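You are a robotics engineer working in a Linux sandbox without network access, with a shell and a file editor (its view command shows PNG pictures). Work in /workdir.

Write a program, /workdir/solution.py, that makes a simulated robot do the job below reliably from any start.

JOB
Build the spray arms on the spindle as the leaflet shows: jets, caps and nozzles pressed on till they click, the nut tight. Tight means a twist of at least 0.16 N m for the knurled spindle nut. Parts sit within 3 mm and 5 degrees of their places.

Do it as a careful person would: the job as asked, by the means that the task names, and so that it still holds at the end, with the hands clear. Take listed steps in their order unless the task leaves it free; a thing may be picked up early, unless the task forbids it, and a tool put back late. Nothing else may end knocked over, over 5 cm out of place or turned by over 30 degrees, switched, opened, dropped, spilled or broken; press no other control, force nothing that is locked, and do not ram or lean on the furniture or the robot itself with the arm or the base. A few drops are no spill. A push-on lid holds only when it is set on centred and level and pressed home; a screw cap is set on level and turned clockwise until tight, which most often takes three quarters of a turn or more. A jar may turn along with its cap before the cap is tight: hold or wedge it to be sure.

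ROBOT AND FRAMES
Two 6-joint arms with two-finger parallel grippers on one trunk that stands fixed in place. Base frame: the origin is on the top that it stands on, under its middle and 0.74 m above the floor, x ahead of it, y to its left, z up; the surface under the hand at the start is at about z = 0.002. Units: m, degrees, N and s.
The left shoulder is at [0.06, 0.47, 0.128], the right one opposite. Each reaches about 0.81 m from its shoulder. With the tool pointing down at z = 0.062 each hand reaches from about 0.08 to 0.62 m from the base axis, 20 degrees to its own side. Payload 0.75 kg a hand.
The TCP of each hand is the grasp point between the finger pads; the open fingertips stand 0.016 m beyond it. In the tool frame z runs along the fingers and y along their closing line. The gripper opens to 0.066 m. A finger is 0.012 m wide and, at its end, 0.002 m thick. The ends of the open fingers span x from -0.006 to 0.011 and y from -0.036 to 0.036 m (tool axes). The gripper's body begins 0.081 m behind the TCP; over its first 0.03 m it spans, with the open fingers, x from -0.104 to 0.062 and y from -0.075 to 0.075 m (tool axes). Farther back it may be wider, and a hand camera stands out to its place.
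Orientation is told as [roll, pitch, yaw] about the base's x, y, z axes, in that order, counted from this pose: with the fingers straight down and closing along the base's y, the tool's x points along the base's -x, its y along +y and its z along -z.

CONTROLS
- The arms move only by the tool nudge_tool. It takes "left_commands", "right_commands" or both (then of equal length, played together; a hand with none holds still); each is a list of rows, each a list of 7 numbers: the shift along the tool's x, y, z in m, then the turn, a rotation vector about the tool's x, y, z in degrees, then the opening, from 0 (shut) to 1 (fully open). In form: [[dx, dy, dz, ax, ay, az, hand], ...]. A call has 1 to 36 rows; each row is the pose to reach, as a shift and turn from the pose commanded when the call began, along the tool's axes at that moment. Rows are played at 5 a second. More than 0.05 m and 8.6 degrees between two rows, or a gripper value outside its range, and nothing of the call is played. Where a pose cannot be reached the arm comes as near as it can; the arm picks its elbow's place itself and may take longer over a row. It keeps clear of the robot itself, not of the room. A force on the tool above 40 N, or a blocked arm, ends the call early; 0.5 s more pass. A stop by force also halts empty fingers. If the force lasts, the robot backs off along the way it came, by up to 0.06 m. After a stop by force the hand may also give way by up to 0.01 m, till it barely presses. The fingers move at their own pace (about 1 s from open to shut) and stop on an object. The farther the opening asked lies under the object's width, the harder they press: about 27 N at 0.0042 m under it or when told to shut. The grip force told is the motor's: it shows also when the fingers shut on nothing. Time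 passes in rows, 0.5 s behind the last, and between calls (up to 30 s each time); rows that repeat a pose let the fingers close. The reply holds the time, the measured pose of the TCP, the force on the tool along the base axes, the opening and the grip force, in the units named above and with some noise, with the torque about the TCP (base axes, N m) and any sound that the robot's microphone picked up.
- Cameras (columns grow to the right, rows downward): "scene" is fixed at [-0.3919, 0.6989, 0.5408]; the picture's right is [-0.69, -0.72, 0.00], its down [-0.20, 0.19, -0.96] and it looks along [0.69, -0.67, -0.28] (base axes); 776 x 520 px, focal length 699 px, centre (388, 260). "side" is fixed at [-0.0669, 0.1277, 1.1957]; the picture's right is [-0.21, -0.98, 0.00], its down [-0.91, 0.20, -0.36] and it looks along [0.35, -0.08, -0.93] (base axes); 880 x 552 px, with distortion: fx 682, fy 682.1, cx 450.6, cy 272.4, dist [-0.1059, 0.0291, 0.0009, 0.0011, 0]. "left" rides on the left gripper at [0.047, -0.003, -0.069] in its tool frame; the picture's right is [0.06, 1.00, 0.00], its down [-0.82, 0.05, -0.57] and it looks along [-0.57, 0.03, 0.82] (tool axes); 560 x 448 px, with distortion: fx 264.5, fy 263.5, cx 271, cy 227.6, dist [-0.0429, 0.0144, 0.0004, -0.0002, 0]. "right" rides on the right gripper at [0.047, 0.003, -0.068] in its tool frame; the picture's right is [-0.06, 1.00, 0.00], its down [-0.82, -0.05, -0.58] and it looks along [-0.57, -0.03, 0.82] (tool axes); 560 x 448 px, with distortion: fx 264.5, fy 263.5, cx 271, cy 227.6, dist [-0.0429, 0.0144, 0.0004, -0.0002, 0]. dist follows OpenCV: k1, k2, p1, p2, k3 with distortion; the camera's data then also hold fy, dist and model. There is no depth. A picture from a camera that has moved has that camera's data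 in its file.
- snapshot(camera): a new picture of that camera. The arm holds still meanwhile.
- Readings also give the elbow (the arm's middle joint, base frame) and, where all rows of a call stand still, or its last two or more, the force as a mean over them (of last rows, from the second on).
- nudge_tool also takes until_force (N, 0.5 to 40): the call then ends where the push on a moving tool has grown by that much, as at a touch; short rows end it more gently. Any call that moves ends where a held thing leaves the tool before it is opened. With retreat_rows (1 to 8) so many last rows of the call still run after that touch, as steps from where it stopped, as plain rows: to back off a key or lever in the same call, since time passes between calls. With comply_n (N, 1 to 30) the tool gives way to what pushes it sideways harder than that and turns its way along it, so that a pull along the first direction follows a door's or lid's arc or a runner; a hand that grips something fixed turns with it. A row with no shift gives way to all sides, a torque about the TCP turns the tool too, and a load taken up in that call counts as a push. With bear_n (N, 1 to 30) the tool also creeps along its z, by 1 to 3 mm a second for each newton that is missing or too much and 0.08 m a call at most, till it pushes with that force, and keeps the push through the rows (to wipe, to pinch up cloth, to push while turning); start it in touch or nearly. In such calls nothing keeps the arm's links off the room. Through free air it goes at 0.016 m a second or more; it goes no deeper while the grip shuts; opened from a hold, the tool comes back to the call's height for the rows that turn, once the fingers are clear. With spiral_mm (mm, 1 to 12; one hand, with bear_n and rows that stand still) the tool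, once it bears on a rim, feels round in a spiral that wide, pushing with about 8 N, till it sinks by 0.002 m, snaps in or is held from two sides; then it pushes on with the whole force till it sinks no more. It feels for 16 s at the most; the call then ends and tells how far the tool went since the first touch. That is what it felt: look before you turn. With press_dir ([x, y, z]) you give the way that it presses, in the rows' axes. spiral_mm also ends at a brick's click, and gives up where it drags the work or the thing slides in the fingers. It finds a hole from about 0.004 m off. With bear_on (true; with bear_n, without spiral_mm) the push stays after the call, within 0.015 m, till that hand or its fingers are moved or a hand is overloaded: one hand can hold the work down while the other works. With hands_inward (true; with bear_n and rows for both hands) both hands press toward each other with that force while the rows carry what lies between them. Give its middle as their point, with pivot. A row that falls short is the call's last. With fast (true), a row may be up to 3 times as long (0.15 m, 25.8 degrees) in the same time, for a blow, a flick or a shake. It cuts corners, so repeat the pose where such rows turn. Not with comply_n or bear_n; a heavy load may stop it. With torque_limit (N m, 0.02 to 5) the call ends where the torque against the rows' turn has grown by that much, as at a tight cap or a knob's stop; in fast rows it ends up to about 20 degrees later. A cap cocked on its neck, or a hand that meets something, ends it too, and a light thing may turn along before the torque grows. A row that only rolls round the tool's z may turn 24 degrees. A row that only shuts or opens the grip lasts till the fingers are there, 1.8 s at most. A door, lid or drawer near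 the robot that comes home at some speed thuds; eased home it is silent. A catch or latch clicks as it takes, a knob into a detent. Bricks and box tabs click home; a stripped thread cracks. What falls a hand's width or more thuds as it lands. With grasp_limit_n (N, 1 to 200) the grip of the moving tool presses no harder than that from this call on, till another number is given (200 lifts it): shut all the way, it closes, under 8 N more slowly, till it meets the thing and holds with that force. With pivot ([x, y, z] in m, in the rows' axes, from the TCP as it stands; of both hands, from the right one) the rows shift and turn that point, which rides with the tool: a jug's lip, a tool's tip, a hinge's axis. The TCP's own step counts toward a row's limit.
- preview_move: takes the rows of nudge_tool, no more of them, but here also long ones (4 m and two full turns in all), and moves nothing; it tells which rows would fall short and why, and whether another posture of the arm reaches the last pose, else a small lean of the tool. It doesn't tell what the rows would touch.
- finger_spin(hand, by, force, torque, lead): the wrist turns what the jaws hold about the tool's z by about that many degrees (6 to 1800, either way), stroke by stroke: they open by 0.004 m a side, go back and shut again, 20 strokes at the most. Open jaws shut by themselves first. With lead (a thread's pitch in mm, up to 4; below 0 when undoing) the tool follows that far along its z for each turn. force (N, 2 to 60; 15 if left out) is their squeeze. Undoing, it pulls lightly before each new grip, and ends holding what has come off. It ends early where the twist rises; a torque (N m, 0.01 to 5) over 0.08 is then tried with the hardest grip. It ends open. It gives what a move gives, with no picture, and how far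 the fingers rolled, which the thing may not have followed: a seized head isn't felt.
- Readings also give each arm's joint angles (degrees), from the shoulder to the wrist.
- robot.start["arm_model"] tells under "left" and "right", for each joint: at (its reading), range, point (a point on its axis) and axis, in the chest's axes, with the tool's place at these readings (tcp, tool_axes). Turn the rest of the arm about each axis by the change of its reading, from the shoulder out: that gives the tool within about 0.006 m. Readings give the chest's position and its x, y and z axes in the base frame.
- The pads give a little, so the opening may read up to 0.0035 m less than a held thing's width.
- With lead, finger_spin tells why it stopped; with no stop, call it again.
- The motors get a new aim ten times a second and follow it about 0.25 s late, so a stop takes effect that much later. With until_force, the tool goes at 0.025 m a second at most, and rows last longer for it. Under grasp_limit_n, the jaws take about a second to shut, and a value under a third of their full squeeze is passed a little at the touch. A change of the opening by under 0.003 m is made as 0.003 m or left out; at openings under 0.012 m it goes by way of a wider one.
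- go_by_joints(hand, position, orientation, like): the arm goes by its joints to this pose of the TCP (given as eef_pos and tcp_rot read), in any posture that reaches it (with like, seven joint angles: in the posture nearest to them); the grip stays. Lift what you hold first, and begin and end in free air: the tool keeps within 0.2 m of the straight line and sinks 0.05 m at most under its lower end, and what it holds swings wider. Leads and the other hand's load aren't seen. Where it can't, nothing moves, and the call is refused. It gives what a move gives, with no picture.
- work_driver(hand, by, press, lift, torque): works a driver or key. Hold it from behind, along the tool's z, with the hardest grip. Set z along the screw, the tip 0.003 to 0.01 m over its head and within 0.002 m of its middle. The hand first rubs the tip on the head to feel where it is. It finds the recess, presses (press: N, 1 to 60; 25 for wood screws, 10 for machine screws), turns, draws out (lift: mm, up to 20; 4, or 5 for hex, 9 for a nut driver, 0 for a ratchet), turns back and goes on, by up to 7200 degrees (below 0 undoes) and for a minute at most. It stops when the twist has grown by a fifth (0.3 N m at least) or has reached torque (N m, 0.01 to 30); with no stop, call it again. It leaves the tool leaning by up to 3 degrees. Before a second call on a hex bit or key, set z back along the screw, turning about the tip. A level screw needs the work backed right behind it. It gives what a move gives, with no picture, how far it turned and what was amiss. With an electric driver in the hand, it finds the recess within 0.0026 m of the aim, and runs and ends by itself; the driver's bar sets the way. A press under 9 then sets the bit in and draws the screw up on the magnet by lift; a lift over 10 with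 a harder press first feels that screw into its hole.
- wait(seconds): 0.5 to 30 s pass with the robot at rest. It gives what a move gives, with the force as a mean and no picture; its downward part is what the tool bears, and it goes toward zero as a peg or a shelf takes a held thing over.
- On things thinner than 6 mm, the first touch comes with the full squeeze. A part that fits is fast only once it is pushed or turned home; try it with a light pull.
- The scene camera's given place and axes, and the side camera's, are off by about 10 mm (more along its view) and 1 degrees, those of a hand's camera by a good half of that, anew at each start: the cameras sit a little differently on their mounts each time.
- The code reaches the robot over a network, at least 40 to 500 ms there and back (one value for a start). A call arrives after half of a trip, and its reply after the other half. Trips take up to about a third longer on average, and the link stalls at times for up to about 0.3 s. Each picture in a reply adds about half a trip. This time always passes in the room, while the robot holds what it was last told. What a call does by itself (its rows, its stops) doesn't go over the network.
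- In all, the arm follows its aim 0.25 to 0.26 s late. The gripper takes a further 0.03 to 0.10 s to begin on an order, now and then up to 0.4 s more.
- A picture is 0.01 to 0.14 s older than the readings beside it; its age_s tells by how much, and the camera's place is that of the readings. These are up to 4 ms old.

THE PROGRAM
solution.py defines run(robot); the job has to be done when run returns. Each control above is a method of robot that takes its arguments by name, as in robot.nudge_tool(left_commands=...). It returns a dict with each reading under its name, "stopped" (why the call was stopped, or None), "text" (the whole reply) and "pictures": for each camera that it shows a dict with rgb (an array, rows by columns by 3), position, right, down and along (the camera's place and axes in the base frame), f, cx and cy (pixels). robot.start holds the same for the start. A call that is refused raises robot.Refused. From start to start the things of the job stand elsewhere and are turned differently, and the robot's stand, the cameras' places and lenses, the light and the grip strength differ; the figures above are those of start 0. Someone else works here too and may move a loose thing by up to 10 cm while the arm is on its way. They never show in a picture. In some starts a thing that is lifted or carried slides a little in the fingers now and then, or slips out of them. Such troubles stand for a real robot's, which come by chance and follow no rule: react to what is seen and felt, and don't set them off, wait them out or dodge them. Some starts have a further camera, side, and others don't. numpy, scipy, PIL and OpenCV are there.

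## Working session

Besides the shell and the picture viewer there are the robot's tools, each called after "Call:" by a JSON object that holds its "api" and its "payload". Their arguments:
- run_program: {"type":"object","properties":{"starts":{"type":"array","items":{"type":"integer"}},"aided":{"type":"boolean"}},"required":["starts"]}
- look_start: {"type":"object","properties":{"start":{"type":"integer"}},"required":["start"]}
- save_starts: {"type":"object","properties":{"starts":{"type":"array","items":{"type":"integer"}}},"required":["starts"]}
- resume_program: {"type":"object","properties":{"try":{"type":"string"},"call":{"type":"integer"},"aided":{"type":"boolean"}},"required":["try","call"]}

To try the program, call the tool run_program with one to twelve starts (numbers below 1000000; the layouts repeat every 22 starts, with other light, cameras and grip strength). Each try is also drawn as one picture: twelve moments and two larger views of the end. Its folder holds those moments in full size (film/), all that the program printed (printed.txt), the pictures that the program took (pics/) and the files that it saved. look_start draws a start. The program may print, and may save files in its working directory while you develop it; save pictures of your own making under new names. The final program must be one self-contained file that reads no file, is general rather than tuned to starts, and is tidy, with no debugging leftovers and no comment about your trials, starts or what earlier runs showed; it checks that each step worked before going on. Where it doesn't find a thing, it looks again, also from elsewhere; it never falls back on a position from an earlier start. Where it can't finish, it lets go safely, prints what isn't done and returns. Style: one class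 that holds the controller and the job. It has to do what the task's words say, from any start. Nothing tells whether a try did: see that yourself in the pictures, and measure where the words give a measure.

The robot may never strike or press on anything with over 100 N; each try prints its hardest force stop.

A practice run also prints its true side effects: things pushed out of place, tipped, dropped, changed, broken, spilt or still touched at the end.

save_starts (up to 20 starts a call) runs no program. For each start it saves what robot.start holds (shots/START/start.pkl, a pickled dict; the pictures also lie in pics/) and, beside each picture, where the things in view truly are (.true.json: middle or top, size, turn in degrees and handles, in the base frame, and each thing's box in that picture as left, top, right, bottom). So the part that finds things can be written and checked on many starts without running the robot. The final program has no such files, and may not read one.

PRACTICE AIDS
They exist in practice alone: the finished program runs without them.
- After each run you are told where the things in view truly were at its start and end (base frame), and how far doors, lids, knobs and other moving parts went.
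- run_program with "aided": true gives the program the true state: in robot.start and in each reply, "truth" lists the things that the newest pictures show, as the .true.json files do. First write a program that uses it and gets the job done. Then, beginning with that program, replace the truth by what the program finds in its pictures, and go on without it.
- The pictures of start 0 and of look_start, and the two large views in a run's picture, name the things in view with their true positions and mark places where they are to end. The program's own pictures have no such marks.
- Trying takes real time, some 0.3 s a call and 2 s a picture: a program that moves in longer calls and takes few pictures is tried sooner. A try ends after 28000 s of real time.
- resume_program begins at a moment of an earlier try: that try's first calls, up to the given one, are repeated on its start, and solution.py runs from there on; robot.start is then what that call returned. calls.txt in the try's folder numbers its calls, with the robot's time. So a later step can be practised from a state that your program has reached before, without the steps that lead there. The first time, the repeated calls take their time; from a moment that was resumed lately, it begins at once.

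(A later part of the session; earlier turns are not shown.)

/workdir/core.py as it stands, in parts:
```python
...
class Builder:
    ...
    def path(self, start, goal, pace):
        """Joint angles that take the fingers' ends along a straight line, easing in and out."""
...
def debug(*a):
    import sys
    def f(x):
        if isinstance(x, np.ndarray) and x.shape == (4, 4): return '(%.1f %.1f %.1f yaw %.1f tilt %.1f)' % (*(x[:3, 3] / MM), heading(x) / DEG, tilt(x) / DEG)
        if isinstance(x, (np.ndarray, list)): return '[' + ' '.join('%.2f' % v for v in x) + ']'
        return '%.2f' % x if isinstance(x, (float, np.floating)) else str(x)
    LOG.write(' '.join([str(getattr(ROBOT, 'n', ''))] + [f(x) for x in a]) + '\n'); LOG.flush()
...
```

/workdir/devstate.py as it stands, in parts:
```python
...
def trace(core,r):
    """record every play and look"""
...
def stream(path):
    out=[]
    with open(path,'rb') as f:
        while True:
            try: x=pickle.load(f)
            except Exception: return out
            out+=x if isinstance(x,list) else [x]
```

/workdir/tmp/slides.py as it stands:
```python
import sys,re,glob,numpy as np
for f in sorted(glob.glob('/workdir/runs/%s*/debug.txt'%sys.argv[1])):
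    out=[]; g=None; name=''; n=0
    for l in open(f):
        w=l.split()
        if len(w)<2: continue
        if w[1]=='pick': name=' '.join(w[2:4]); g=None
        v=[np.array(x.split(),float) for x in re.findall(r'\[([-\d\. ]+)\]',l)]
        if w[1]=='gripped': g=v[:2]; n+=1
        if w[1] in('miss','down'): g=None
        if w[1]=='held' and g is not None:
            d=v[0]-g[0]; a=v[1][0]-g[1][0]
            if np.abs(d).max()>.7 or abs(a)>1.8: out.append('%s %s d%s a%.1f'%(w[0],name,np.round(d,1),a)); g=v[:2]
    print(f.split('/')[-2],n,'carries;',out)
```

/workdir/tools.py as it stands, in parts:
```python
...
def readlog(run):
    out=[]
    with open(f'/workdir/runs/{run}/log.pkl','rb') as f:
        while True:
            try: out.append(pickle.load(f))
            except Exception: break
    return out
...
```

```bash
cd /workdir; cp core.py old/core033.py; grep -v "found\|settle" runs/033_start16/debug.txt | sed -n 1,75p | cut -c1-230; grep -B14 TROUBLE runs/033_start35/debug.txt; grep -B14 TROUBLE runs/033_start16/debug.txt; python tmp/slides.py 033
```

```text
80 bearings 0.84 8102 (348.5 -237.6 3.8 yaw -1.0 tilt 0.3) [0.00 -0.19 -0.09 -3.38 -0.20 -1.64] [60.08 8.95 -75.63] (348.5 -237.6 0.0 yaw -1.0 tilt 0.0) (601.2 -266.4 113.6 yaw -91.1 tilt 59.9)
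80 missing []
148 bearings 0.82 4296 (346.4 -227.1 2.1 yaw 0.3 tilt 0.1) [0.00 0.00 -0.11 1.27 0.38 -0.37] [53.66 -4.01 -69.34] (348.5 -237.6 0.0 yaw -1.0 tilt 0.0) (601.2 -266.4 113.6 yaw -91.1 tilt 59.9) (604.7 304.6 139.4 yaw -90.8 tilt 59.8
148 pick drive jet (609.8 -3.1 0.2 yaw 0.0 tilt 1.4) -40.00 40.00 32.80
151   seen 0.91 (609.2 -3.1 0.2 yaw -0.0 tilt 0.5)
155   seen 0.94 (609.6 -3.2 0.2 yaw -0.0 tilt 0.4)
163   seen 0.93 (609.3 -3.4 -0.2 yaw -0.0 tilt 0.5)
163   at grip [-0.49 0.55 -0.02]
166   gripped 0.88 [8.81 0.02 20.12] [-36.76 0.01 -43.95] [0.13 -0.68 -0.01]
169   held 0.88 [8.82 -0.03 20.07] [-36.66 0.02 -44.03] 15.80
169 set down (266.0 -14.0 0.5 yaw -0.0 tilt 0.0) (259.9 -14.0 21.6 yaw -0.0 tilt 140.2)
176   left 0.99 (265.1 -13.6 0.6 yaw 0.4 tilt 0.6)
177 pick wash jet (407.2 -233.9 0.5 yaw -0.0 tilt 0.4) 0.00 -12.00 32.80
180   seen 0.99 (407.1 -233.7 0.6 yaw -0.0 tilt 0.2)
183   seen 0.90 (406.8 -233.4 0.7 yaw -0.0 tilt 0.1)
189   seen 0.93 (406.7 -233.3 1.1 yaw -0.0 tilt 0.3)
189   at grip [0.75 -0.23 -0.57]
192   gripped 0.86 [3.12 0.54 20.30] [12.25 0.01 -55.97] [0.16 -0.16 0.02]
195   held 0.88 [3.11 0.51 20.27] [12.39 0.06 -55.94] 15.40
195 set down (428.0 -412.0 0.5 yaw 0.0 tilt 0.1) (435.4 -412.5 19.6 yaw -0.0 tilt 167.5)
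202   left 0.99 (428.2 -411.9 0.2 yaw 0.0 tilt 0.1)
202 pick wash jet (370.8 -46.6 0.3 yaw 0.0 tilt 0.4) 0.00 0.00 32.80
205   seen 0.92 (370.9 -46.8 0.8 yaw -0.0 tilt 0.0)
208   seen 0.95 (370.4 -46.4 1.2 yaw 0.0 tilt 0.2)
211   seen 0.92 (370.6 -46.8 1.0 yaw -0.0 tilt 0.2)
211   at grip [-1.11 -0.73 -3.18]
214   gripped 0.97 [2.96 0.41 16.98] [0.36 -0.05 -57.29] [0.09 -0.29 -0.02]
217   held 0.95 [2.96 0.41 16.88] [0.62 -0.05 -57.29] 15.60
217 set down (256.0 -120.0 1.7 yaw -0.0 tilt 0.1) (259.1 -120.4 18.5 yaw -0.0 tilt 179.4)
224   left 0.91 (255.8 -119.7 0.6 yaw 0.0 tilt 0.2)
224 pick wash jet (393.9 -129.5 0.2 yaw 0.0 tilt 0.4) 0.00 0.00 32.80
227   seen 0.91 (393.6 -129.3 0.6 yaw -0.0 tilt 0.2)
230   seen 0.94 (393.4 -129.3 1.0 yaw -0.0 tilt 0.2)
233   seen 0.88 (393.4 -129.4 0.9 yaw 0.0 tilt 0.4)
233   at grip [0.12 -0.60 -2.62]
236   gripped 0.96 [4.25 0.45 17.57] [-0.13 -0.00 -57.30] [0.00 -0.25 -0.03]
239   held 0.91 [4.23 0.44 17.56] [0.06 0.01 -57.30] 15.60
239 set down (292.0 -96.0 0.9 yaw -0.0 tilt 0.0) (296.3 -96.4 18.5 yaw -0.0 tilt 179.9)
246   left 0.92 (293.5 -96.9 0.5 yaw 0.0 tilt 0.2)
246 pick rinse nozzle (293.5 -142.8 -0.1 yaw 0.0 tilt 0.1) 0.00 0.00 30.00
249   seen 0.97 (293.7 -142.6 -0.1 yaw -0.0 tilt 0.6)
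252   seen 0.92 (293.6 -142.7 0.2 yaw -0.0 tilt 0.5)
255   seen 0.94 (293.6 -142.8 0.8 yaw -0.0 tilt 0.4)
255   at grip [1.03 -0.67 -1.70]
258   gripped 0.97 [4.90 0.55 17.79] [0.07 -0.01 -57.30] [0.11 -0.15 0.06]
261   held 1.00 [4.90 0.55 17.82] [-0.03 -0.01 -57.30] 13.20
261 set down (410.0 -518.0 0.7 yaw -0.0 tilt 0.0) (414.9 -518.5 18.5 yaw -0.0 tilt 180.0)
268   left 0.99 (409.8 -518.1 0.0 yaw -0.4 tilt 0.3)
268 pick rinse nozzle (323.1 -61.9 0.1 yaw 0.0 tilt 0.3) 20.00 0.00 30.00
271   seen 0.99 (323.1 -61.7 0.1 yaw 0.0 tilt 0.6)
274   seen 0.95 (322.8 -62.0 0.1 yaw 0.0 tilt 0.4)
283   seen 0.94 (322.8 -61.7 0.6 yaw -0.0 tilt 0.0)
283   at grip [1.11 0.57 0.09]
286   gripped 1.00 [5.44 0.50 20.00] [-0.63 0.08 -57.29] [0.11 -0.20 0.02]
289   held 0.95 [5.47 0.47 20.13] [-0.84 0.10 -57.29] 13.40
289 set down (410.0 -48.0 0.5 yaw -0.0 tilt 0.1) (415.2 -48.5 20.7 yaw -0.0 tilt 179.2)
297   left 0.99 (409.9 -49.6 -0.1 yaw -0.2 tilt 0.3)
298 pick bearing ring (169.9 -162.9 -2.1 yaw 0.0 tilt 0.3) 0.00 0.00 49.80
301   seen 0.97 (170.0 -162.7 -1.9 yaw -0.0 tilt 0.4)
304   seen 0.88 (170.1 -162.7 -1.7 yaw -0.0 tilt 0.5)
307   seen 0.90 (169.6 -162.8 -1.5 yaw -0.0 tilt 0.6)
307   at grip [-0.59 -0.35 0.49]
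310   gripped 0.99 [3.42 0.41 19.74] [0.45 0.14 -57.29] [0.09 -0.29 -0.04]
313   held 0.97 [3.43 0.41 19.75] [0.32 0.20 -57.29] 32.80
316   held 0.88 [3.43 0.45 19.57] [0.83 0.17 -57.29] 32.80
319   held 0.91 [3.43 0.46 19.58] [0.78 0.16 -57.29] 32.80
321   down [-0.11 0.02 -0.69] [0.50 1.30 4.50]
322   down [-0.50 -0.01 0.97] [1.20 1.40 4.20]
323   down [0.24 0.46 0.66] [1.60 1.70 4.90]
327   on spindle 0.65 [-0.31 -0.42 0.76] -1.04
327 pick wash arm (486.4 -61.0 0.5 yaw -7.7 tilt 0.2) 82.33 5.00 59.60
330   seen 0.82 (485.8 -61.3 0.7 yaw -7.6 tilt 0.2)
333   seen 0.76 (485.9 -61.4 0.9 yaw -7.7 tilt 0.2)
337   seen 0.74 (485.7 -61.3 0.8 yaw -7.7 tilt 0.2)
337   at grip [0.74 -0.06 -1.34]
511   bear 14 [355.26 -189.32 73.49] 20.10 1
514 pick wash jet (454.1 45.3 -0.0 yaw -0.0 tilt 0.1) 30.00 20.00 32.80
517   seen 0.98 (454.1 45.2 0.5 yaw 0.0 tilt 0.3)
518     settle [-0.38 0.05 -0.63]
520   seen 0.98 (454.0 45.1 0.2 yaw 0.0 tilt 0.4)
521     settle [-1.26 -0.25 -3.63]
522     settle [-1.03 -0.38 -2.72]
523     settle [0.57 -0.81 -3.25]
524     settle [0.66 0.06 3.06]
525     settle [-0.03 -0.35 -3.98]
526     settle [1.28 1.81 5.92]
527     settle [1.54 2.07 0.31]
531     settle [-0.78 -1.33 -3.65]
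532     settle [0.07 0.10 5.56]
533 TROUBLE the hand does not get to its place
814     settle [-0.26 0.04 0.76]
815   miss [0.31 -0.05]
816   sink [0.73 3.28 -3.31] False 5.90
817   sink [0.65 4.21 -3.63] False 9.00
818   sink [0.83 4.96 -4.12] False 10.80
819   sink [0.84 5.99 -5.12] True 14.00
820   wiggle -0.44
822   SHIFT 0.98 [1.23 -0.14 -0.98] [-12.89 -0.10 -55.83]
822   held 0.98 [4.69 0.36 17.41] [-12.89 -0.10 -55.83] 13.20
822   track 0.73 (349.1 -237.2 112.3 yaw 89.1 tilt 3.4)
822   on stub [3.12 -0.99 0.38] 14.21
822   MISSED
825   SHIFT 0.96 [1.19 -0.13 -1.12] [-12.30 -0.09 -55.96]
825   held 0.96 [4.65 0.37 17.27] [-12.30 -0.09 -55.96] 13.20
825 TROUBLE the rinse nozzle has shifted in the fingers
033_start16 28 carries; ['649 wash jet d[-0.   0.1  2.4] a-0.2']
033_start35 24 carries; []
```

```bash
cd /workdir && cat tmp/att.py; python tmp/att.py 033; grep -A400 "pick rinse arm" runs/033_start16/debug.txt | grep -v settle | sed -n 1,150p | cut -c1-150
```

```text
import sys,re,glob,numpy as np
pat=sys.argv[2] if len(sys.argv)>2 else 'rinse'
for f in sorted(glob.glob('/workdir/runs/%s*/debug.txt'%sys.argv[1])):
    cur=None; line=''
    for l in open(f):
        w=l.split()
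        if len(w)<2: continue
        if w[1] in('pick','top','TROUBLE') and line: print(line); line=''
        if w[1]=='press': cur=(w[4],w[5]) if pat in l else None
        if w[1] in('pick','top'): cur=None
        if not cur: continue
        v=re.findall(r'\[([-\d\. ]+)\]',l)
        if w[1]=='track': yaw=float(re.search(r'yaw ([-\d.]+)',l)[1])
        if w[1]=='stub':
            if line: print(line)
            line='%s %s y%s q%s sh%s'%(f.split('/')[-2][4:],w[0],cur[0][:-3],cur[1][:-3],w[2]); first=True; y0=yaw
        if w[1]=='miss': line+=' m[%s]'%v[0]
        if w[1]=='sink':
            if first or w[-2]=='True': line+=' s[%s]'%v[0]
            first=False
        if w[1]=='wiggle': line+=' w'+w[2]
        if w[1]=='on': line+=' ON[%s] %s turn %.1f'%(v[0],w[-1],yaw-y0)
        if w[1]=='MISSED': line+=' MISSED'
        if w[1]=='bear' and w[-1]=='1': line+=' click@'+w[2]
start16 777 y-100 q0 sh0.76 m[0.36 0.23] s[0.06 0.49 -4.07] s[-0.07 0.47 -5.15] w0.13 w0.09 ON[0.58 0.38 -3.26] 2.50 turn 0.7 click@18
start16 813 y100 q0 sh0.71 m[0.31 -0.05] s[0.73 3.28 -3.31] s[0.84 5.99 -5.12] w-0.44 ON[3.12 -0.99 0.38] 14.21 turn -1.0 MISSED
start16 852 y100 q0 sh0.79 m[0.15 -0.05] s[-0.57 0.48 -4.83] s[-0.47 0.87 -5.84] ON[0.25 -0.09 -2.23] 2.54 turn -0.6 ON[-0.35 0.32 -4.45] 1.65 turn -1.2
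start16 928 y-55 q0 sh0.87 m[-0.26 0.24] s[-0.52 0.15 -2.88] s[-0.66 0.25 -3.79] w-0.27 ON[-0.22 0.15 -3.47] 1.59 turn 1.1 click@18
start16 967 y55 q0 sh0.84 m[-0.27 0.13] s[0.02 0.07 -2.61] s[0.13 0.15 -3.09] w0.48 w0.31 ON[0.02 0.34 -2.99] 1.61 turn -1.3 ON[0.02 0.25 -6.74] 1.43 turn -2.4
start35 709 y-100 q0 sh0.90 m[0.05 0.44] s[0.29 0.39 -4.46] s[0.12 0.76 -5.48] w-0.15 ON[0.33 0.44 -3.34] 2.08 turn 0.5 click@18
start35 748 y100 q0 sh0.81 m[-0.04 -0.26] s[0.26 0.89 -3.57] s[0.17 1.90 -5.21] w0.09 w0.11 ON[-0.01 -0.57 -2.53] 1.33 turn -1.7 ON[1.10 -0.36 -6.22] 3.78 turn -2.6
start35 816 y-55 q0 sh0.77 m[0.03 0.25] s[-0.08 0.13 -3.14] s[-0.22 0.83 -5.87] ON[-0.21 0.30 -3.93] 2.60 turn 1.5 click@10
start35 853 y55 q0 sh0.91 m[-0.06 0.17] s[-0.07 0.76 -2.34] s[-0.08 0.92 -4.38] ON[-0.43 0.39 -3.45] 1.82 turn -1.6 click@18
726 pick rinse arm (474.5 -370.1 -0.3 yaw -0.2 tilt 0.2) 89.80 0.00 51.40
729   seen 0.73 (474.3 -370.1 0.2 yaw -0.0 tilt 0.8)
732   seen 0.64 (474.7 -370.0 0.1 yaw -0.1 tilt 1.7)
735   seen 0.59 (474.6 -370.4 0.4 yaw -0.1 tilt 1.9)
735   at grip [-0.94 0.14 -0.93]
738   gripped 0.62 [4.08 0.23 20.96] [0.35 0.77 -57.29] [-0.23 -0.47 0.39]
741   held 0.56 [4.13 -0.22 21.11] [0.53 1.38 -57.28] 33.80
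744   held 0.68 [4.11 0.35 20.98] [0.19 0.53 -57.29] 33.80
747   held 0.63 [4.11 0.31 20.94] [0.21 0.64 -57.29] 33.80
752   down [-1.28 0.62 -0.78] [0.80 1.30 3.30]
753   down [0.23 0.41 -1.44] [0.30 0.60 4.40]
754   down [0.03 0.37 -1.26] [1.50 0.80 3.80]
758   on spindle 0.86 [0.04 0.40 -0.00] 89.06
758 pick rinse nozzle (409.9 -49.6 -0.1 yaw -0.2 tilt 0.3) 0.00 0.00 30.00
761   seen 1.00 (410.3 -49.7 -0.0 yaw -0.2 tilt 0.3)
764   seen 0.94 (410.1 -49.6 0.2 yaw -0.2 tilt 0.3)
768   seen 0.95 (409.8 -49.3 0.6 yaw -0.2 tilt 0.4)
768   at grip [-0.29 -0.36 -2.44]
771   gripped 0.98 [3.68 0.42 17.27] [0.40 -0.01 -57.29] [0.17 -0.28 0.03]
774   held 0.93 [3.69 0.43 17.27] [0.38 0.01 -57.29] 13.20
774 press rinse nozzle -100.00 0.00
777   held 0.98 [3.66 0.44 17.22] [0.70 0.00 -57.29] 13.20
777   track 0.72 (348.3 -237.4 111.9 yaw 89.0 tilt 0.1)
777   stub 0.76 [447.99 -238.94 135.84] 135.70
781   miss [0.36 0.23]
782   sink [0.06 0.49 -4.07] False 4.50
783   sink [-0.07 0.36 -5.05] False 4.00
784   sink [-0.07 0.47 -5.15] True 8.60
785   wiggle 0.13
786   wiggle 0.09
788   held 0.98 [3.71 0.43 17.39] [0.10 -0.02 -57.30] 13.20
788   track 0.83 (347.8 -237.6 112.6 yaw 89.7 tilt 2.0)
788   on stub [0.58 0.38 -3.26] 2.50
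789   bear 6 [448.43 -238.05 130.32] 11.70 0
790   bear 10 [448.41 -238.08 128.93] 11.70 0
791   bear 14 [448.40 -237.54 128.21] 21.30 0
792   bear 18 [448.21 -237.21 123.84] 18.00 1
795 pick rinse nozzle (409.8 -518.1 0.0 yaw -0.4 tilt 0.3) 0.00 0.00 30.00
798   seen 0.97 (410.0 -518.4 -0.0 yaw -0.4 tilt 0.4)
801   seen 0.93 (410.0 -518.0 0.1 yaw -0.4 tilt 0.3)
804   seen 0.94 (409.8 -518.2 0.4 yaw -0.4 tilt 0.2)
804   at grip [-0.33 -0.43 -1.30]
807   gripped 0.98 [3.46 0.50 18.39] [0.11 -0.08 -57.30] [-0.02 -0.20 0.04]
810   held 0.95 [3.46 0.49 18.30] [0.13 -0.10 -57.30] 13.20
810 press rinse nozzle 100.00 0.00
813   held 0.98 [3.44 0.53 18.35] [0.25 -0.12 -57.30] 13.20
813   track 0.72 (348.2 -237.2 112.2 yaw 90.1 tilt 0.0)
813   stub 0.71 [248.16 -237.10 135.94] 135.70
815   miss [0.31 -0.05]
816   sink [0.73 3.28 -3.31] False 5.90
817   sink [0.65 4.21 -3.63] False 9.00
818   sink [0.83 4.96 -4.12] False 10.80
819   sink [0.84 5.99 -5.12] True 14.00
820   wiggle -0.44
822   SHIFT 0.98 [1.23 -0.14 -0.98] [-12.89 -0.10 -55.83]
822   held 0.98 [4.69 0.36 17.41] [-12.89 -0.10 -55.83] 13.20
822   track 0.73 (349.1 -237.2 112.3 yaw 89.1 tilt 3.4)
822   on stub [3.12 -0.99 0.38] 14.21
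822   MISSED
825   SHIFT 0.96 [1.19 -0.13 -1.12] [-12.30 -0.09 -55.96]
825   held 0.96 [4.65 0.37 17.27] [-12.30 -0.09 -55.96] 13.20
825 TROUBLE the rinse nozzle has shifted in the fingers
827 set down (258.0 -134.0 2.2 yaw 0.0 tilt 0.1) (258.8 -134.4 20.0 yaw -0.0 tilt 167.6)
834   left 0.94 (258.5 -134.8 0.4 yaw 0.1 tilt 0.2)
834 pick rinse nozzle (258.5 -134.8 0.4 yaw 0.1 tilt 0.2) 0.00 0.00 30.00
837   seen 0.97 (258.4 -134.7 0.5 yaw 0.1 tilt 0.3)
840   seen 0.96 (258.4 -134.6 0.6 yaw 0.1 tilt 0.3)
843   seen 0.93 (258.1 -134.6 1.0 yaw 0.1 tilt 0.2)
843   at grip [-1.08 -0.87 -0.83]
846   gripped 0.98 [2.95 0.45 18.68] [0.16 -0.00 -57.30] [0.11 -0.25 0.02]
849   held 1.00 [2.94 0.44 18.70] [0.20 0.00 -57.30] 13.20
849 press rinse nozzle 100.00 0.00
852   held 0.98 [2.93 0.46 18.65] [0.34 -0.01 -57.29] 13.20
852   track 0.84 (348.0 -237.5 112.4 yaw 89.5 tilt 0.1)
852   stub 0.79 [248.11 -236.53 136.27] 135.70
856   miss [0.15 -0.05]
857   sink [-0.57 0.48 -4.83] False 1.50
858   sink [-0.44 0.71 -5.43] False 3.30
859   sink [-0.47 0.87 -5.84] True 4.90
861   held 1.00 [2.99 0.46 18.78] [-0.14 0.00 -57.30] 13.20
861   track 0.74 (348.4 -237.4 112.7 yaw 88.9 tilt 2.7)
861   on stub [0.25 -0.09 -2.23] 2.54
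862   bear 6 [247.99 -236.03 131.35] 9.30 0
863   bear 10 [247.99 -235.93 131.05] 11.80 0
864   bear 14 [247.96 -235.88 130.27] 16.80 0
865   bear 18 [248.15 -235.98 129.36] 21.40 0
866   bear 22 [248.24 -236.20 127.82] 22.00 0
867   bear 26 [248.02 -237.09 122.94] 21.70 0
870   SHIFT 0.89 [-0.08 0.02 -4.61] [1.55 0.03 -57.27]
870   held 0.89 [2.87 0.47 14.07] [1.55 0.03 -57.27] 12.80
870   track 0.68 (348.8 -237.4 112.5 yaw 88.3 tilt 2.8)
870   on stub [-0.35 0.32 -4.45] 1.65
875   track 0.72 (348.2 -237.6 112.1 yaw 87.9 tilt 0.2)
875 top rinse nozzle 100.00 0.00 0.93 0.89 [-0.09 100.34 18.02] (248.2 -234.0 130.0 yaw 87.9 tilt 0.7)
878   miss [0.26 0.21]
879   sink [-0.81 0.75 -3.17] False 0.20
880   sink [-0.84 0.81 -3.47] False 3.00
881   sink [-0.63 1.17 -3.64] True 5.30
882   bear 6 [247.90 -232.75 143.27] 9.70 0
883   bear 10 [247.81 -232.75 143.28] 11.20 0
884   bear 14 [247.80 -232.75 143.17] 18.00 0
885   bear 18 [246.41 -232.46 141.43] 18.70 1
888 pick rinse nozzle (220.3 -487.8 -0.7 yaw -0.0 tilt 7.8) 0.00 0.00 30.00
891   seen 0.92 (220.7 -487.3 -0.4 yaw -0.0 tilt 8.5)
894   seen 0.96 (220.6 -487.4 0.1 yaw -0.0 tilt 8.5)
897   seen 0.95 (220.3 -487.4 0.1 yaw -0.1 tilt 8.7)
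897   at grip [-0.31 0.09 0.84]
900   gripped 0.91 [2.60 0.52 20.72] [8.19 0.10 -56.71] [0.20 -0.18 0.04]
903   held 0.91 [2.61 0.45 20.83] [8.07 0.20 -56.72] 13.40
903 set down (408.0 -508.0 0.5 yaw 0.0 tilt 0.2) (413.5 -508.5 20.8 yaw -0.0 tilt 171.9)
910   left 0.95 (407.4 -507.4 0.0 yaw -0.0 tilt 0.5)
910 pick rinse nozzle (407.4 -507.4 0.0 yaw -0.0 tilt 0.5) 0.00 0.00 30.00
913   seen 0.99 (407.6 -507.5 -0.0 yaw -0.0 tilt 0.3)
916   seen 0.93 (407.8 -507.4 0.1 yaw -0.0 tilt 0.3)
919   seen 0.98 (407.2 -507.5 0.6 yaw -0.0 tilt 0.5)
919   at grip [-1.59 0.08 -0.58]
922   gripped 0.98 [2.57 0.49 18.93] [-0.16 0.00 -57.30] [0.24 -0.21 0.03]
925   held 0.90 [2.57 0.46 18.96] [-0.09 0.02 -57.30] 13.20
925 press rinse nozzle -55.00 0.00
928   held 1.00 [2.52 0.48 18.96] [0.25 -0.01 -57.30] 13.20
928   track 0.73 (348.7 -237.6 112.1 yaw 87.8 tilt 0.3)
928   stub 0.87 [403.49 -239.78 135.90] 135.70
936   miss [-0.26 0.24]
937   sink [-0.52 0.15 -2.88] False 2.90
938   sink [-0.52 0.25 -3.08] False 6.20
939   sink [-0.66 0.25 -3.79] True 9.20
940   wiggle -0.27
942   held 1.00 [2.60 0.50 19.09] [-0.40 -0.01 -57.29] 13.20
942   track 0.72 (347.6 -237.9 112.6 yaw 88.9 tilt 2.0)
942   on stub [-0.22 0.15 -3.47] 1.59
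943   bear 6 [403.60 -239.93 133.34] 12.20 0
944   bear 10 [403.57 -239.73 132.13] 16.80 0
945   bear 14 [403.53 -239.43 131.22] 18.50 0
946   bear 18 [403.05 -239.14 126.45] 20.40 1
949 pick rinse nozzle (409.4 -357.1 0.2 yaw 0.0 tilt 0.4) 170.00 0.00 30.00
952   seen 1.00 (409.0 -357.5 0.1 yaw 0.0 tilt 0.3)
955   seen 0.96 (409.2 -357.6 0.4 yaw 0.0 tilt 0.6)
958   seen 0.96 (409.3 -357.5 0.7 yaw -0.0 tilt 0.3)
958   at grip [-0.02 0.68 -1.24]
961   gripped 0.98 [3.94 0.52 18.32] [0.12 -0.02 -57.30] [0.17 -0.18 0.03]
964   held 1.00 [3.94 0.49 18.47] [-0.05 -0.02 -57.30] 13.20
964 press rinse nozzle 55.00 0.00
967   held 0.98 [3.90 0.53 18.37] [0.38 -0.02 -57.29] 13.20
967   track 0.71 (347.6 -237.6 112.5 yaw 90.4 tilt 0.3)
967   stub 0.84 [292.60 -237.87 136.44] 135.70
973   miss [-0.27 0.13]
974   sink [0.02 0.07 -2.61] False 4.50
975   sink [0.13 0.15 -3.09] True 6.90
976   wiggle 0.48
977   wiggle 0.31
```

```bash
cd /workdir && cat > tmp/tr2.py <<'E'
import sys; sys.path.insert(0,'/workdir')
import devstate, numpy as np, tools
run,a,b=sys.argv[1],int(sys.argv[2]),int(sys.argv[3])
T=devstate.stream(f'/workdir/runs/{run}/trace.pkl'); L=tools.readlog(run)
np.set_printoptions(linewidth=250,suppress=True)
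for t in T:
    if a<=t['n']<=b:
        print(t['n'],t['fn'][:5],len(L[t['n']][2].get('right_commands',[])),np.round(t['tips']*1000,1),'q',np.round(np.degrees(t['joints'][:5]),2),'e',np.round(np.degrees(t['aim']-t['joints'])[:5],2),'band',np.round(np.degrees(t['band'][:,1]),2),np.round(np.degrees(t['band'][:,2]),2))
E
python tmp/tr2.py 033_start35 514 545; python tmp/tr2.py 033_start16 203 213; python tmp/tr2.py 033_start16 762 770; python - <<'E'
import re,glob,numpy as np
for pre in('032','033'):
    v=np.array([re.findall(r'\[([-\d\. ]+)\]',l)[0].split() for f in glob.glob(f'/workdir/runs/{pre}*/debug.txt') for l in open(f) if 'at grip' in l],float)
    print(pre,len(v),v.mean(0),v.std(0),np.percentile(v[:,2],[0,5,50,95,100]))
E
```

```text
514 move 25 [455.4  45.6  44.8] q [55.19 58.09 28.26 -5.08 77.57] e [-0.26 -0.31 -1.5   0.04  0.17] band [-2.47 -0.07] [-1.12 -0.17]
517 move 3 [454.8  46.   26.4] q [55.17 57.43 33.09 -5.04 73.24] e [-0.27 -2.47 -0.29  0.08 -0.09] band [-2.47 -0.09] [-1.16 -0.17]
520 move 3 [454.3  45.7   0.7] q [55.19 58.28 36.26 -5.2  69.57] e [-0.33 -0.35 -0.29 -0.23 -0.14] band [-2.48 -0.09] [-1.16 -0.18]
521 move 4 [454.5  45.6   1.7] q [55.19 58.31 36.03 -5.26 69.8 ] e [-0.36 -0.23 -0.71 -0.13  0.11] band [-2.48 -0.09] [-1.16 -0.19]
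522 move 4 [456.1  45.2   1.1] q [55.04 58.94 34.87 -5.17 70.52] e [-0.24 -0.69 -0.19 -0.03 -0.18] band [-2.48 -0.09] [-1.16 -0.24]
523 move 3 [456.2  46.1   7.4] q [55.08 58.95 33.66 -5.13 71.61] e [-0.11 -0.71  0.46 -0.08 -0.92] band [-2.48 -0.14] [-1.16 -0.24]
524 sink 3 [455.5  45.6   0.4] q [55.1  59.14 34.59 -5.13 70.7 ] e [-0.12 -0.21 -0.47 -0.08 -0.02] band [-2.48 -0.19] [-1.16 -0.24]
525 move 3 [456.8  47.8  10.3] q [55.08 58.5  34.12 -5.01 70.88] e [-0.15 -0.29 -1.16  0.02  0.16] band [-2.48 -0.19] [-1.16 -0.24]
526 sink 4 [457.1  48.1   4.7] q [55.08 59.03 34.13 -5.06 70.46] e [-0.15 -0.31 -1.17  0.06  0.57] band [-2.48 -0.2 ] [-1.16 -0.24]
527 slack 1 [456.1  47.    2.8] q [55.09 58.94 34.59 -5.04 70.41] e [-0.08 -0.51 -1.16  0.05  0.63] band [-2.48 -0.2 ] [-1.16 -0.24]
528 trim 7 [456.8  46.9   4.3] q [55.09 59.34 33.5  -5.17 71.27] e [-0.08 -1.   -0.07  0.18 -0.29] band [-2.49 -0.2 ] [-1.16 -0.24]
529 trim 7 [454.3  44.5   3.5] q [55.13 59.14 33.88 -5.07 71.92] e [-0.12 -0.8  -0.45  0.02 -0.08] band [-2.48 -0.2 ] [-1.16 -0.24]
530 trim 7 [454.7  44.7   0.7] q [55.07 59.17 34.38 -4.99 71.25] e [-0.05 -0.83 -0.95 -0.06  0.35] band [-2.48 -0.2 ] [-1.16 -0.24]
531 move 3 [455.6  46.1   9.9] q [55.11 58.52 34.04 -5.06 71.53] e [-0.05  0.02 -2.1   0.    0.83] band [-2.48 -0.2 ] [-1.16 -0.24]
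532 sink 4 [455.7  45.9   5.6] q [55.08 59.1  33.67 -5.01 71.63] e [-0.03 -0.07 -1.73 -0.06  0.73] band [-2.48 -0.18] [-1.21 -0.24]
534 set_f 1 [455.1  45.1   2.9] q [55.07 59.25 33.8  -4.99 71.66] e [-0.06 -1.49 -0.86 -0.06  0.16] band [-2.48 -0.18] [-1.21 -0.24]
535 move 4 [454.1  45.   31.2] q [55.11 59.57 27.71 -4.63 77.76] e [-0.13 -0.64 -0.55  0.11 -0.07] band [-2.49 -0.18] [-1.21 -0.24]
536 move 8 [456.6  45.5  49.7] q [51.39 54.68 34.07  7.08 72.98] e [-0.01 -2.13 -0.86 -0.01  0.39] band [-2.45 -0.18] [-1.16 -0.24]
539 move 3 [455.5  44.3  24.8] q [51.52 54.88 38.33  6.79 68.98] e [ 0.22 -0.07 -0.89 -0.13  0.19] band [-2.45 -0.18] [-1.16 -0.29]
542 move 3 [454.7  45.2   1.2] q [51.56 55.86 40.96  7.12 65.38] e [ 0.19 -0.25 -0.85  0.1   0.29] band [-2.45 -0.18] [-1.16 -0.34]
543 move 4 [456.1  45.8   5.6] q [51.6  56.09 39.66  6.75 66.4 ] e [ 0.19 -0.38 -0.15  0.16 -0.24] band [-2.46 -0.19] [-1.16 -0.39]
544 slack 1 [455.7  46.2   5. ] q [51.58 56.22 39.52  6.97 66.45] e [-0.03 -0.72 -0.63 -0.06 -0.29] band [-2.46 -0.19] [-1.16 -0.37]
545 trim 7 [455.3  47.2   5.9] q [51.59 56.16 39.52  7.19 66.35] e [-0.05 -0.66 -0.63  0.02 -0.19] band [-2.46 -0.19] [-1.16 -0.37]
205 move 3 [370.4 -46.4  25.6] q [53.47 39.83 64.77  3.25 76.1 ] e [-0.02 -0.71  0.71  0.3  -0.84] band [-2.31 -0.23] [-1.    0.05]
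208 move 3 [369.9 -47.    3. ] q [53.46 41.01 67.12  3.28 72.45] e [-0.14 -0.42  0.16  0.28 -0.45] band [-2.31 -0.23] [-1.   0.1]
211 set_f 1 [369.6 -47.6   0.7] q [53.42 41.27 67.1   3.34 72.48] e [-0.11 -0.68  0.18  0.22 -0.48] band [-2.32 -0.25] [-1.    0.11]
764 move 3 [408.9 -49.8   0.3] q [50.06 46.32 57.71  3.16 76.59] e [-0.23 -0.48  0.05  0.41 -0.3 ] band [-2.43 -0.17] [-1.13  0.05]
765 move 4 [410.  -49.8   2.7] q [49.79 46.12 57.61  3.63 76.65] e [-0.01 -0.25 -0.19 -0.07 -0.05] band [-2.43 -0.17] [-1.13  0.05]
768 set_f 1 [409.6 -49.9   0.6] q [49.78 46.34 57.6   3.73 76.62] e [-0.   -0.48 -0.18 -0.17 -0.01] band [-2.43 -0.18] [-1.13  0.03]
032 238 [ 0.02970588 -0.04848739 -0.1089916 ] [0.61715285 0.53690701 1.08396285] [-3.81   -1.822  -0.145   1.6675  3.72  ]
033 52 [-0.17634615 -0.035      -0.54326923] [0.66049815 0.59358267 1.06898896] [-3.18  -2.385 -0.425  0.878  1.25 ]
```

```bash
cd /workdir && python - <<'E'
import tools
L=tools.readlog('033_start35')
for n,name,kw,r in L[514:546]:
    if 'right_eef_pos' in r: print(n,name,len(kw.get('right_commands',[])),r['clock'],r['right_eef_pos'],r['right_tcp_rot'],r['right_joint angles'],r['right_ft_force'])
E
```

```text
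514 nudge_tool 25 637.8 [0.4401, 0.0463, 0.0637] [1.4, -16.8, 33.0] [55.2, 58.1, 0.0, 28.3, -5.0, 77.6, 22.3] [-12.1, -16.8, -1.8]
515 wait 0 638.9 [0.4404, 0.0465, 0.0638] [1.5, -16.8, 33.0] [55.2, 58.2, 0.0, 28.2, -5.0, 77.6, 22.3] [-11.1, -16.7, -0.6]
517 nudge_tool 3 640.3 [0.4398, 0.0464, 0.0453] [1.7, -16.9, 32.6] [55.2, 57.6, 0.0, 32.9, -5.0, 73.4, 23.0] [17.5, 24.6, -1.3]
518 wait 0 641.4 [0.4399, 0.0464, 0.0456] [1.7, -17.0, 32.6] [55.2, 57.5, 0.0, 33.0, -5.0, 73.3, 23.0] [16.8, 23.9, 0.0]
520 nudge_tool 3 642.8 [0.4395, 0.0461, 0.0197] [1.6, -16.6, 32.4] [55.2, 58.4, 0.0, 36.0, -5.2, 69.7, 23.6] [0.9, 2.5, 4.5]
521 nudge_tool 4 644.4 [0.4397, 0.046, 0.0206] [1.5, -16.6, 32.5] [55.2, 58.4, 0.0, 35.9, -5.2, 69.8, 23.5] [1.3, 1.4, 3.9]
522 nudge_tool 4 645.8 [0.4413, 0.0457, 0.0201] [1.5, -16.4, 32.3] [55.0, 59.0, 0.0, 34.7, -5.1, 70.6, 23.4] [-1.1, -3.3, 3.0]
523 nudge_tool 3 647.0 [0.4413, 0.0466, 0.0264] [1.5, -16.5, 32.5] [55.1, 58.9, 0.0, 33.7, -5.1, 71.6, 23.2] [-1.2, -3.4, 2.0]
524 nudge_tool 3 648.2 [0.4407, 0.0462, 0.0194] [1.4, -16.3, 32.7] [55.1, 59.3, 0.0, 34.3, -5.1, 70.9, 23.2] [8.3, 13.1, 10.4]
525 nudge_tool 3 649.5 [0.4419, 0.0481, 0.0292] [2.0, -17.1, 32.1] [55.1, 58.6, 0.0, 34.1, -5.0, 70.9, 23.6] [-12.3, -19.4, -0.8]
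526 nudge_tool 4 650.9 [0.4422, 0.0484, 0.0236] [1.9, -17.0, 32.2] [55.1, 59.1, 0.0, 34.1, -5.0, 70.5, 23.6] [-9.7, -13.4, -0.4]
527 nudge_tool 1 651.7 [0.4413, 0.0474, 0.0218] [1.8, -16.7, 32.2] [55.1, 59.1, 0.0, 34.4, -5.0, 70.5, 23.6] [6.5, 7.8, 1.9]
528 nudge_tool 7 653.7 [0.4419, 0.0474, 0.0233] [1.6, -16.6, 32.2] [55.1, 59.3, 0.0, 33.7, -5.1, 71.2, 23.6] [2.2, 2.4, 2.1]
529 nudge_tool 7 655.7 [0.4395, 0.0452, 0.0226] [1.4, -15.8, 32.1] [55.1, 59.3, 0.0, 33.7, -5.0, 72.0, 23.6] [1.9, 1.6, 2.3]
530 nudge_tool 7 657.7 [0.44, 0.0453, 0.0198] [1.5, -15.9, 32.2] [55.1, 59.2, 0.0, 34.5, -5.0, 71.2, 23.6] [4.3, 5.7, 2.8]
531 nudge_tool 3 658.9 [0.4407, 0.0466, 0.0289] [1.5, -16.6, 32.9] [55.1, 58.6, 0.0, 34.0, -5.0, 71.5, 22.8] [-13.2, -18.7, -1.4]
532 nudge_tool 4 660.3 [0.4408, 0.0465, 0.0246] [1.4, -16.3, 33.0] [55.1, 59.3, 0.0, 33.3, -5.0, 71.9, 22.8] [-10.5, -14.9, 0.4]
533 go_by_joints 0 661.1 [0.4405, 0.0459, 0.0219] [1.3, -16.1, 33.0] [55.1, 59.3, 0.0, 33.8, -5.0, 71.6, 22.8] [5.1, 9.2, -1.0]
534 nudge_tool 1 662.2 [0.4403, 0.0458, 0.022] [1.3, -16.0, 33.0] [55.1, 59.3, 0.0, 33.8, -5.0, 71.7, 22.8] [-1.0, -1.4, -4.0]
535 nudge_tool 4 663.8 [0.4391, 0.046, 0.0503] [1.3, -15.6, 33.3] [55.1, 59.6, 0.0, 27.7, -4.5, 77.8, 21.9] [-4.2, -4.8, 0.4]
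536 nudge_tool 8 666.1 [0.4421, 0.0462, 0.0709] [3.2, -19.3, 62.4] [51.4, 54.7, 0.0, 34.0, 7.0, 73.0, -12.5] [18.3, 24.1, 0.6]
537 wait 0 667.2 [0.4422, 0.0463, 0.0716] [3.2, -19.4, 62.4] [51.4, 54.7, 0.0, 34.1, 7.0, 73.0, -12.6] [17.3, 21.7, 1.0]
539 nudge_tool 3 668.6 [0.4412, 0.0451, 0.046] [2.8, -18.8, 62.7] [51.5, 54.9, 0.0, 38.3, 6.7, 68.9, -13.1] [2.0, 2.0, 3.6]
540 wait 0 669.7 [0.4411, 0.0451, 0.0455] [2.8, -18.8, 62.7] [51.5, 55.0, 0.0, 38.3, 6.7, 68.9, -13.1] [1.1, 1.5, 3.5]
542 nudge_tool 3 671.1 [0.4408, 0.046, 0.0224] [3.2, -18.8, 61.9] [51.6, 56.0, 0.0, 40.7, 7.1, 65.6, -12.9] [2.2, 3.0, 4.6]
543 nudge_tool 4 672.5 [0.442, 0.0466, 0.0268] [2.8, -18.8, 62.3] [51.6, 56.2, 0.0, 39.6, 6.7, 66.5, -12.9] [2.1, 2.5, 4.2]
544 nudge_tool 1 673.4 [0.4417, 0.047, 0.0262] [3.0, -18.8, 62.3] [51.6, 56.2, 0.0, 39.6, 6.9, 66.4, -13.0] [-11.5, -13.4, -0.3]
545 nudge_tool 7 675.4 [0.4413, 0.0479, 0.0271] [3.2, -19.0, 62.2] [51.6, 56.2, 0.0, 39.4, 7.2, 66.4, -13.0] [-0.3, -1.2, 2.2]
```

```bash
cd /workdir && for s in 16 35; do grep -A22 "pick wash arm\|pick rinse arm" runs/033_start$s/debug.txt | awk '/pick/{p=($3" "$4 ~ /arm/)} p' | cut -c1-140; done; tail -42 runs/033_start35/debug.txt | grep -v settle | cut -c1-120
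```

```text
327 pick wash arm (486.4 -61.0 0.5 yaw -7.7 tilt 0.2) 82.33 5.00 59.60
330   seen 0.82 (485.8 -61.3 0.7 yaw -7.6 tilt 0.2)
331     settle [-0.44 0.85 0.77]
333   seen 0.76 (485.9 -61.4 0.9 yaw -7.7 tilt 0.2)
334     settle [-1.88 -0.63 -3.03]
335     settle [0.64 0.39 -0.90]
337   seen 0.74 (485.7 -61.3 0.8 yaw -7.7 tilt 0.2)
337   at grip [0.74 -0.06 -1.34]
340   gripped 0.72 [3.24 0.54 18.68] [-4.08 0.09 -57.15] [0.20 -0.16 0.13]
343   held 0.73 [3.24 0.50 18.70] [-4.06 0.09 -57.15] 41.20
346   held 0.72 [3.24 0.50 18.69] [-4.06 0.05 -57.15] 41.20
347     settle [-1.04 0.29 -0.31]
349   held 0.71 [3.24 0.48 18.69] [-4.05 0.08 -57.15] 41.20
350     settle [-0.87 0.77 -0.85]
353     settle [0.23 -0.10 -0.87]
354   down [0.45 0.23 0.25] [1.10 1.40 3.80]
355   down [-0.47 -0.03 0.41] [0.50 0.20 5.30]
356   down [-0.40 0.06 0.12] [-0.40 -0.10 5.10]
360   on spindle 0.86 [-0.52 -0.17 0.24] 178.66
726 pick rinse arm (474.5 -370.1 -0.3 yaw -0.2 tilt 0.2) 89.80 0.00 51.40
729   seen 0.73 (474.3 -370.1 0.2 yaw -0.0 tilt 0.8)
730     settle [-1.01 -0.69 -0.89]
732   seen 0.64 (474.7 -370.0 0.1 yaw -0.1 tilt 1.7)
733     settle [-0.75 -0.15 -0.28]
735   seen 0.59 (474.6 -370.4 0.4 yaw -0.1 tilt 1.9)
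735   at grip [-0.94 0.14 -0.93]
738   gripped 0.62 [4.08 0.23 20.96] [0.35 0.77 -57.29] [-0.23 -0.47 0.39]
741   held 0.56 [4.13 -0.22 21.11] [0.53 1.38 -57.28] 33.80
744   held 0.68 [4.11 0.35 20.98] [0.19 0.53 -57.29] 33.80
745     settle [-0.17 0.25 -0.76]
747   held 0.63 [4.11 0.31 20.94] [0.21 0.64 -57.29] 33.80
748     settle [-0.82 0.80 -1.86]
751     settle [0.03 -0.09 -1.82]
752   down [-1.28 0.62 -0.78] [0.80 1.30 3.30]
753   down [0.23 0.41 -1.44] [0.30 0.60 4.40]
754   down [0.03 0.37 -1.26] [1.50 0.80 3.80]
758   on spindle 0.86 [0.04 0.40 -0.00] 89.06
157 pick wash arm (500.2 -73.2 -0.2 yaw -1.2 tilt 0.1) 88.79 5.00 59.60
160   seen 0.86 (500.2 -72.7 0.0 yaw -1.4 tilt 0.1)
161     settle [-0.82 0.60 -3.64]
162     settle [0.83 -0.90 5.62]
163     settle [0.07 -2.31 -1.32]
165   seen 0.79 (500.3 -72.9 -0.0 yaw -1.4 tilt 0.1)
166     settle [-0.28 -0.67 -3.54]
167     settle [-1.78 -1.86 -6.42]
168     settle [1.36 1.80 2.93]
170     settle [-0.78 -0.49 -3.92]
171     settle [-0.31 1.11 6.37]
172     settle [-0.76 1.07 -2.83]
173     settle [3.09 -1.57 5.20]
180     settle [-0.53 -0.56 -0.42]
182   seen 0.74 (500.3 -72.8 -0.0 yaw -1.4 tilt 0.1)
182   at grip [-0.54 -0.54 -0.41]
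185   gripped 0.72 [4.30 -0.33 22.75] [-4.53 1.09 -57.11] [-0.05 -1.03 -0.11]
188   held 0.74 [4.32 -0.42 22.72] [-4.55 1.33 -57.10] 41.10
191   held 0.74 [4.32 -0.37 22.71] [-4.54 1.26 -57.10] 41.10
192     settle [-0.66 0.11 -0.69]
194   held 0.73 [4.31 -0.40 22.73] [-4.57 1.29 -57.10] 41.10
195     settle [0.45 0.17 -0.77]
196   down [-0.63 0.27 -2.11] [0.80 1.80 3.90]
--
660 pick rinse arm (471.8 -377.2 -1.1 yaw -18.1 tilt 0.0) 71.93 0.00 51.40
663   seen 0.62 (471.6 -376.3 -0.9 yaw -18.2 tilt 0.3)
664     settle [0.85 -2.09 0.30]
666   seen 0.65 (471.1 -376.2 -0.5 yaw -18.3 tilt 1.8)
667     settle [0.43 -1.43 -0.48]
669     settle [0.11 -0.09 0.22]
671   seen 0.69 (471.9 -376.7 0.2 yaw -18.2 tilt 0.2)
671   at grip [-0.36 0.21 -0.44]
674   gripped 0.50 [4.12 0.30 22.29] [0.05 -0.44 -57.29] [0.06 -0.40 -0.27]
677   held 0.65 [4.05 -0.05 22.19] [0.14 -0.02 -57.30] 33.70
680   held 0.67 [4.13 -0.19 22.10] [0.01 0.21 -57.30] 33.70
681     settle [-1.17 0.65 -2.09]
683   held 0.67 [4.12 -0.20 22.11] [0.06 0.23 -57.30] 33.70
684     settle [-0.70 0.15 -0.86]
685   down [0.30 0.21 -1.45] [0.90 0.90 3.20]
686   down [-0.10 -0.22 -0.63] [0.30 0.20 3.10]
687   down [-0.00 -0.10 0.61] [1.20 0.80 3.00]
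691   on spindle 0.83 [0.46 -0.27 -0.36] 88.92
922   miss [0.00 -0.03]
923   sink [0.23 -0.01 -3.73] False -1.50
924   sink [0.14 -0.11 -3.89] False 3.30
925   sink [0.14 -0.11 -3.89] False 7.90
926   sink [0.14 -0.11 -3.89] True 8.30
932   nut 0.74 (353.3 -237.9 161.1 yaw -1.2 tilt 0.0)
935   stroke True 149.42 0.01
940   nut 0.78 (353.4 -238.2 160.4 yaw -1.2 tilt 0.0)
943   stroke True 149.29 0.11
948   nut 0.81 (353.6 -237.8 159.3 yaw -1.2 tilt 0.0)
951   stroke True 149.59 0.04
956   nut 0.77 (353.7 -238.0 158.8 yaw -1.2 tilt 0.0)
959   stroke True 149.13 0.00
964   nut 0.73 (354.0 -238.0 157.6 yaw -1.2 tilt 0.0)
971   stroke True 149.79 -0.02
976   nut 0.83 (353.8 -238.2 156.4 yaw -1.2 tilt 0.0)
981   stroke True 149.59 0.06
986   nut 0.77 (353.6 -238.0 155.1 yaw -1.2 tilt 0.0)
991   stroke False 82.61 -0.28
993   twist 84.24 1.36 0.25
994   twist 86.67 1.93 0.35
995   twist 89.45 2.14 0.34
996   twist 92.25 2.35 0.36
997   twist 95.23 2.37 0.37
998   twist 97.24 3.36 0.52
1004   track 0.95 (354.2 -238.4 52.4 yaw 177.9 tilt 0.1)
1004 align wash arm -0.97
1007   track 0.92 (354.8 -238.3 112.2 yaw 86.7 tilt 0.4)
1007 align rinse arm -2.15
1018   track 0.94 (354.7 -238.1 112.2 yaw 88.9 tilt 0.4)
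1018 align rinse arm 0.03
```

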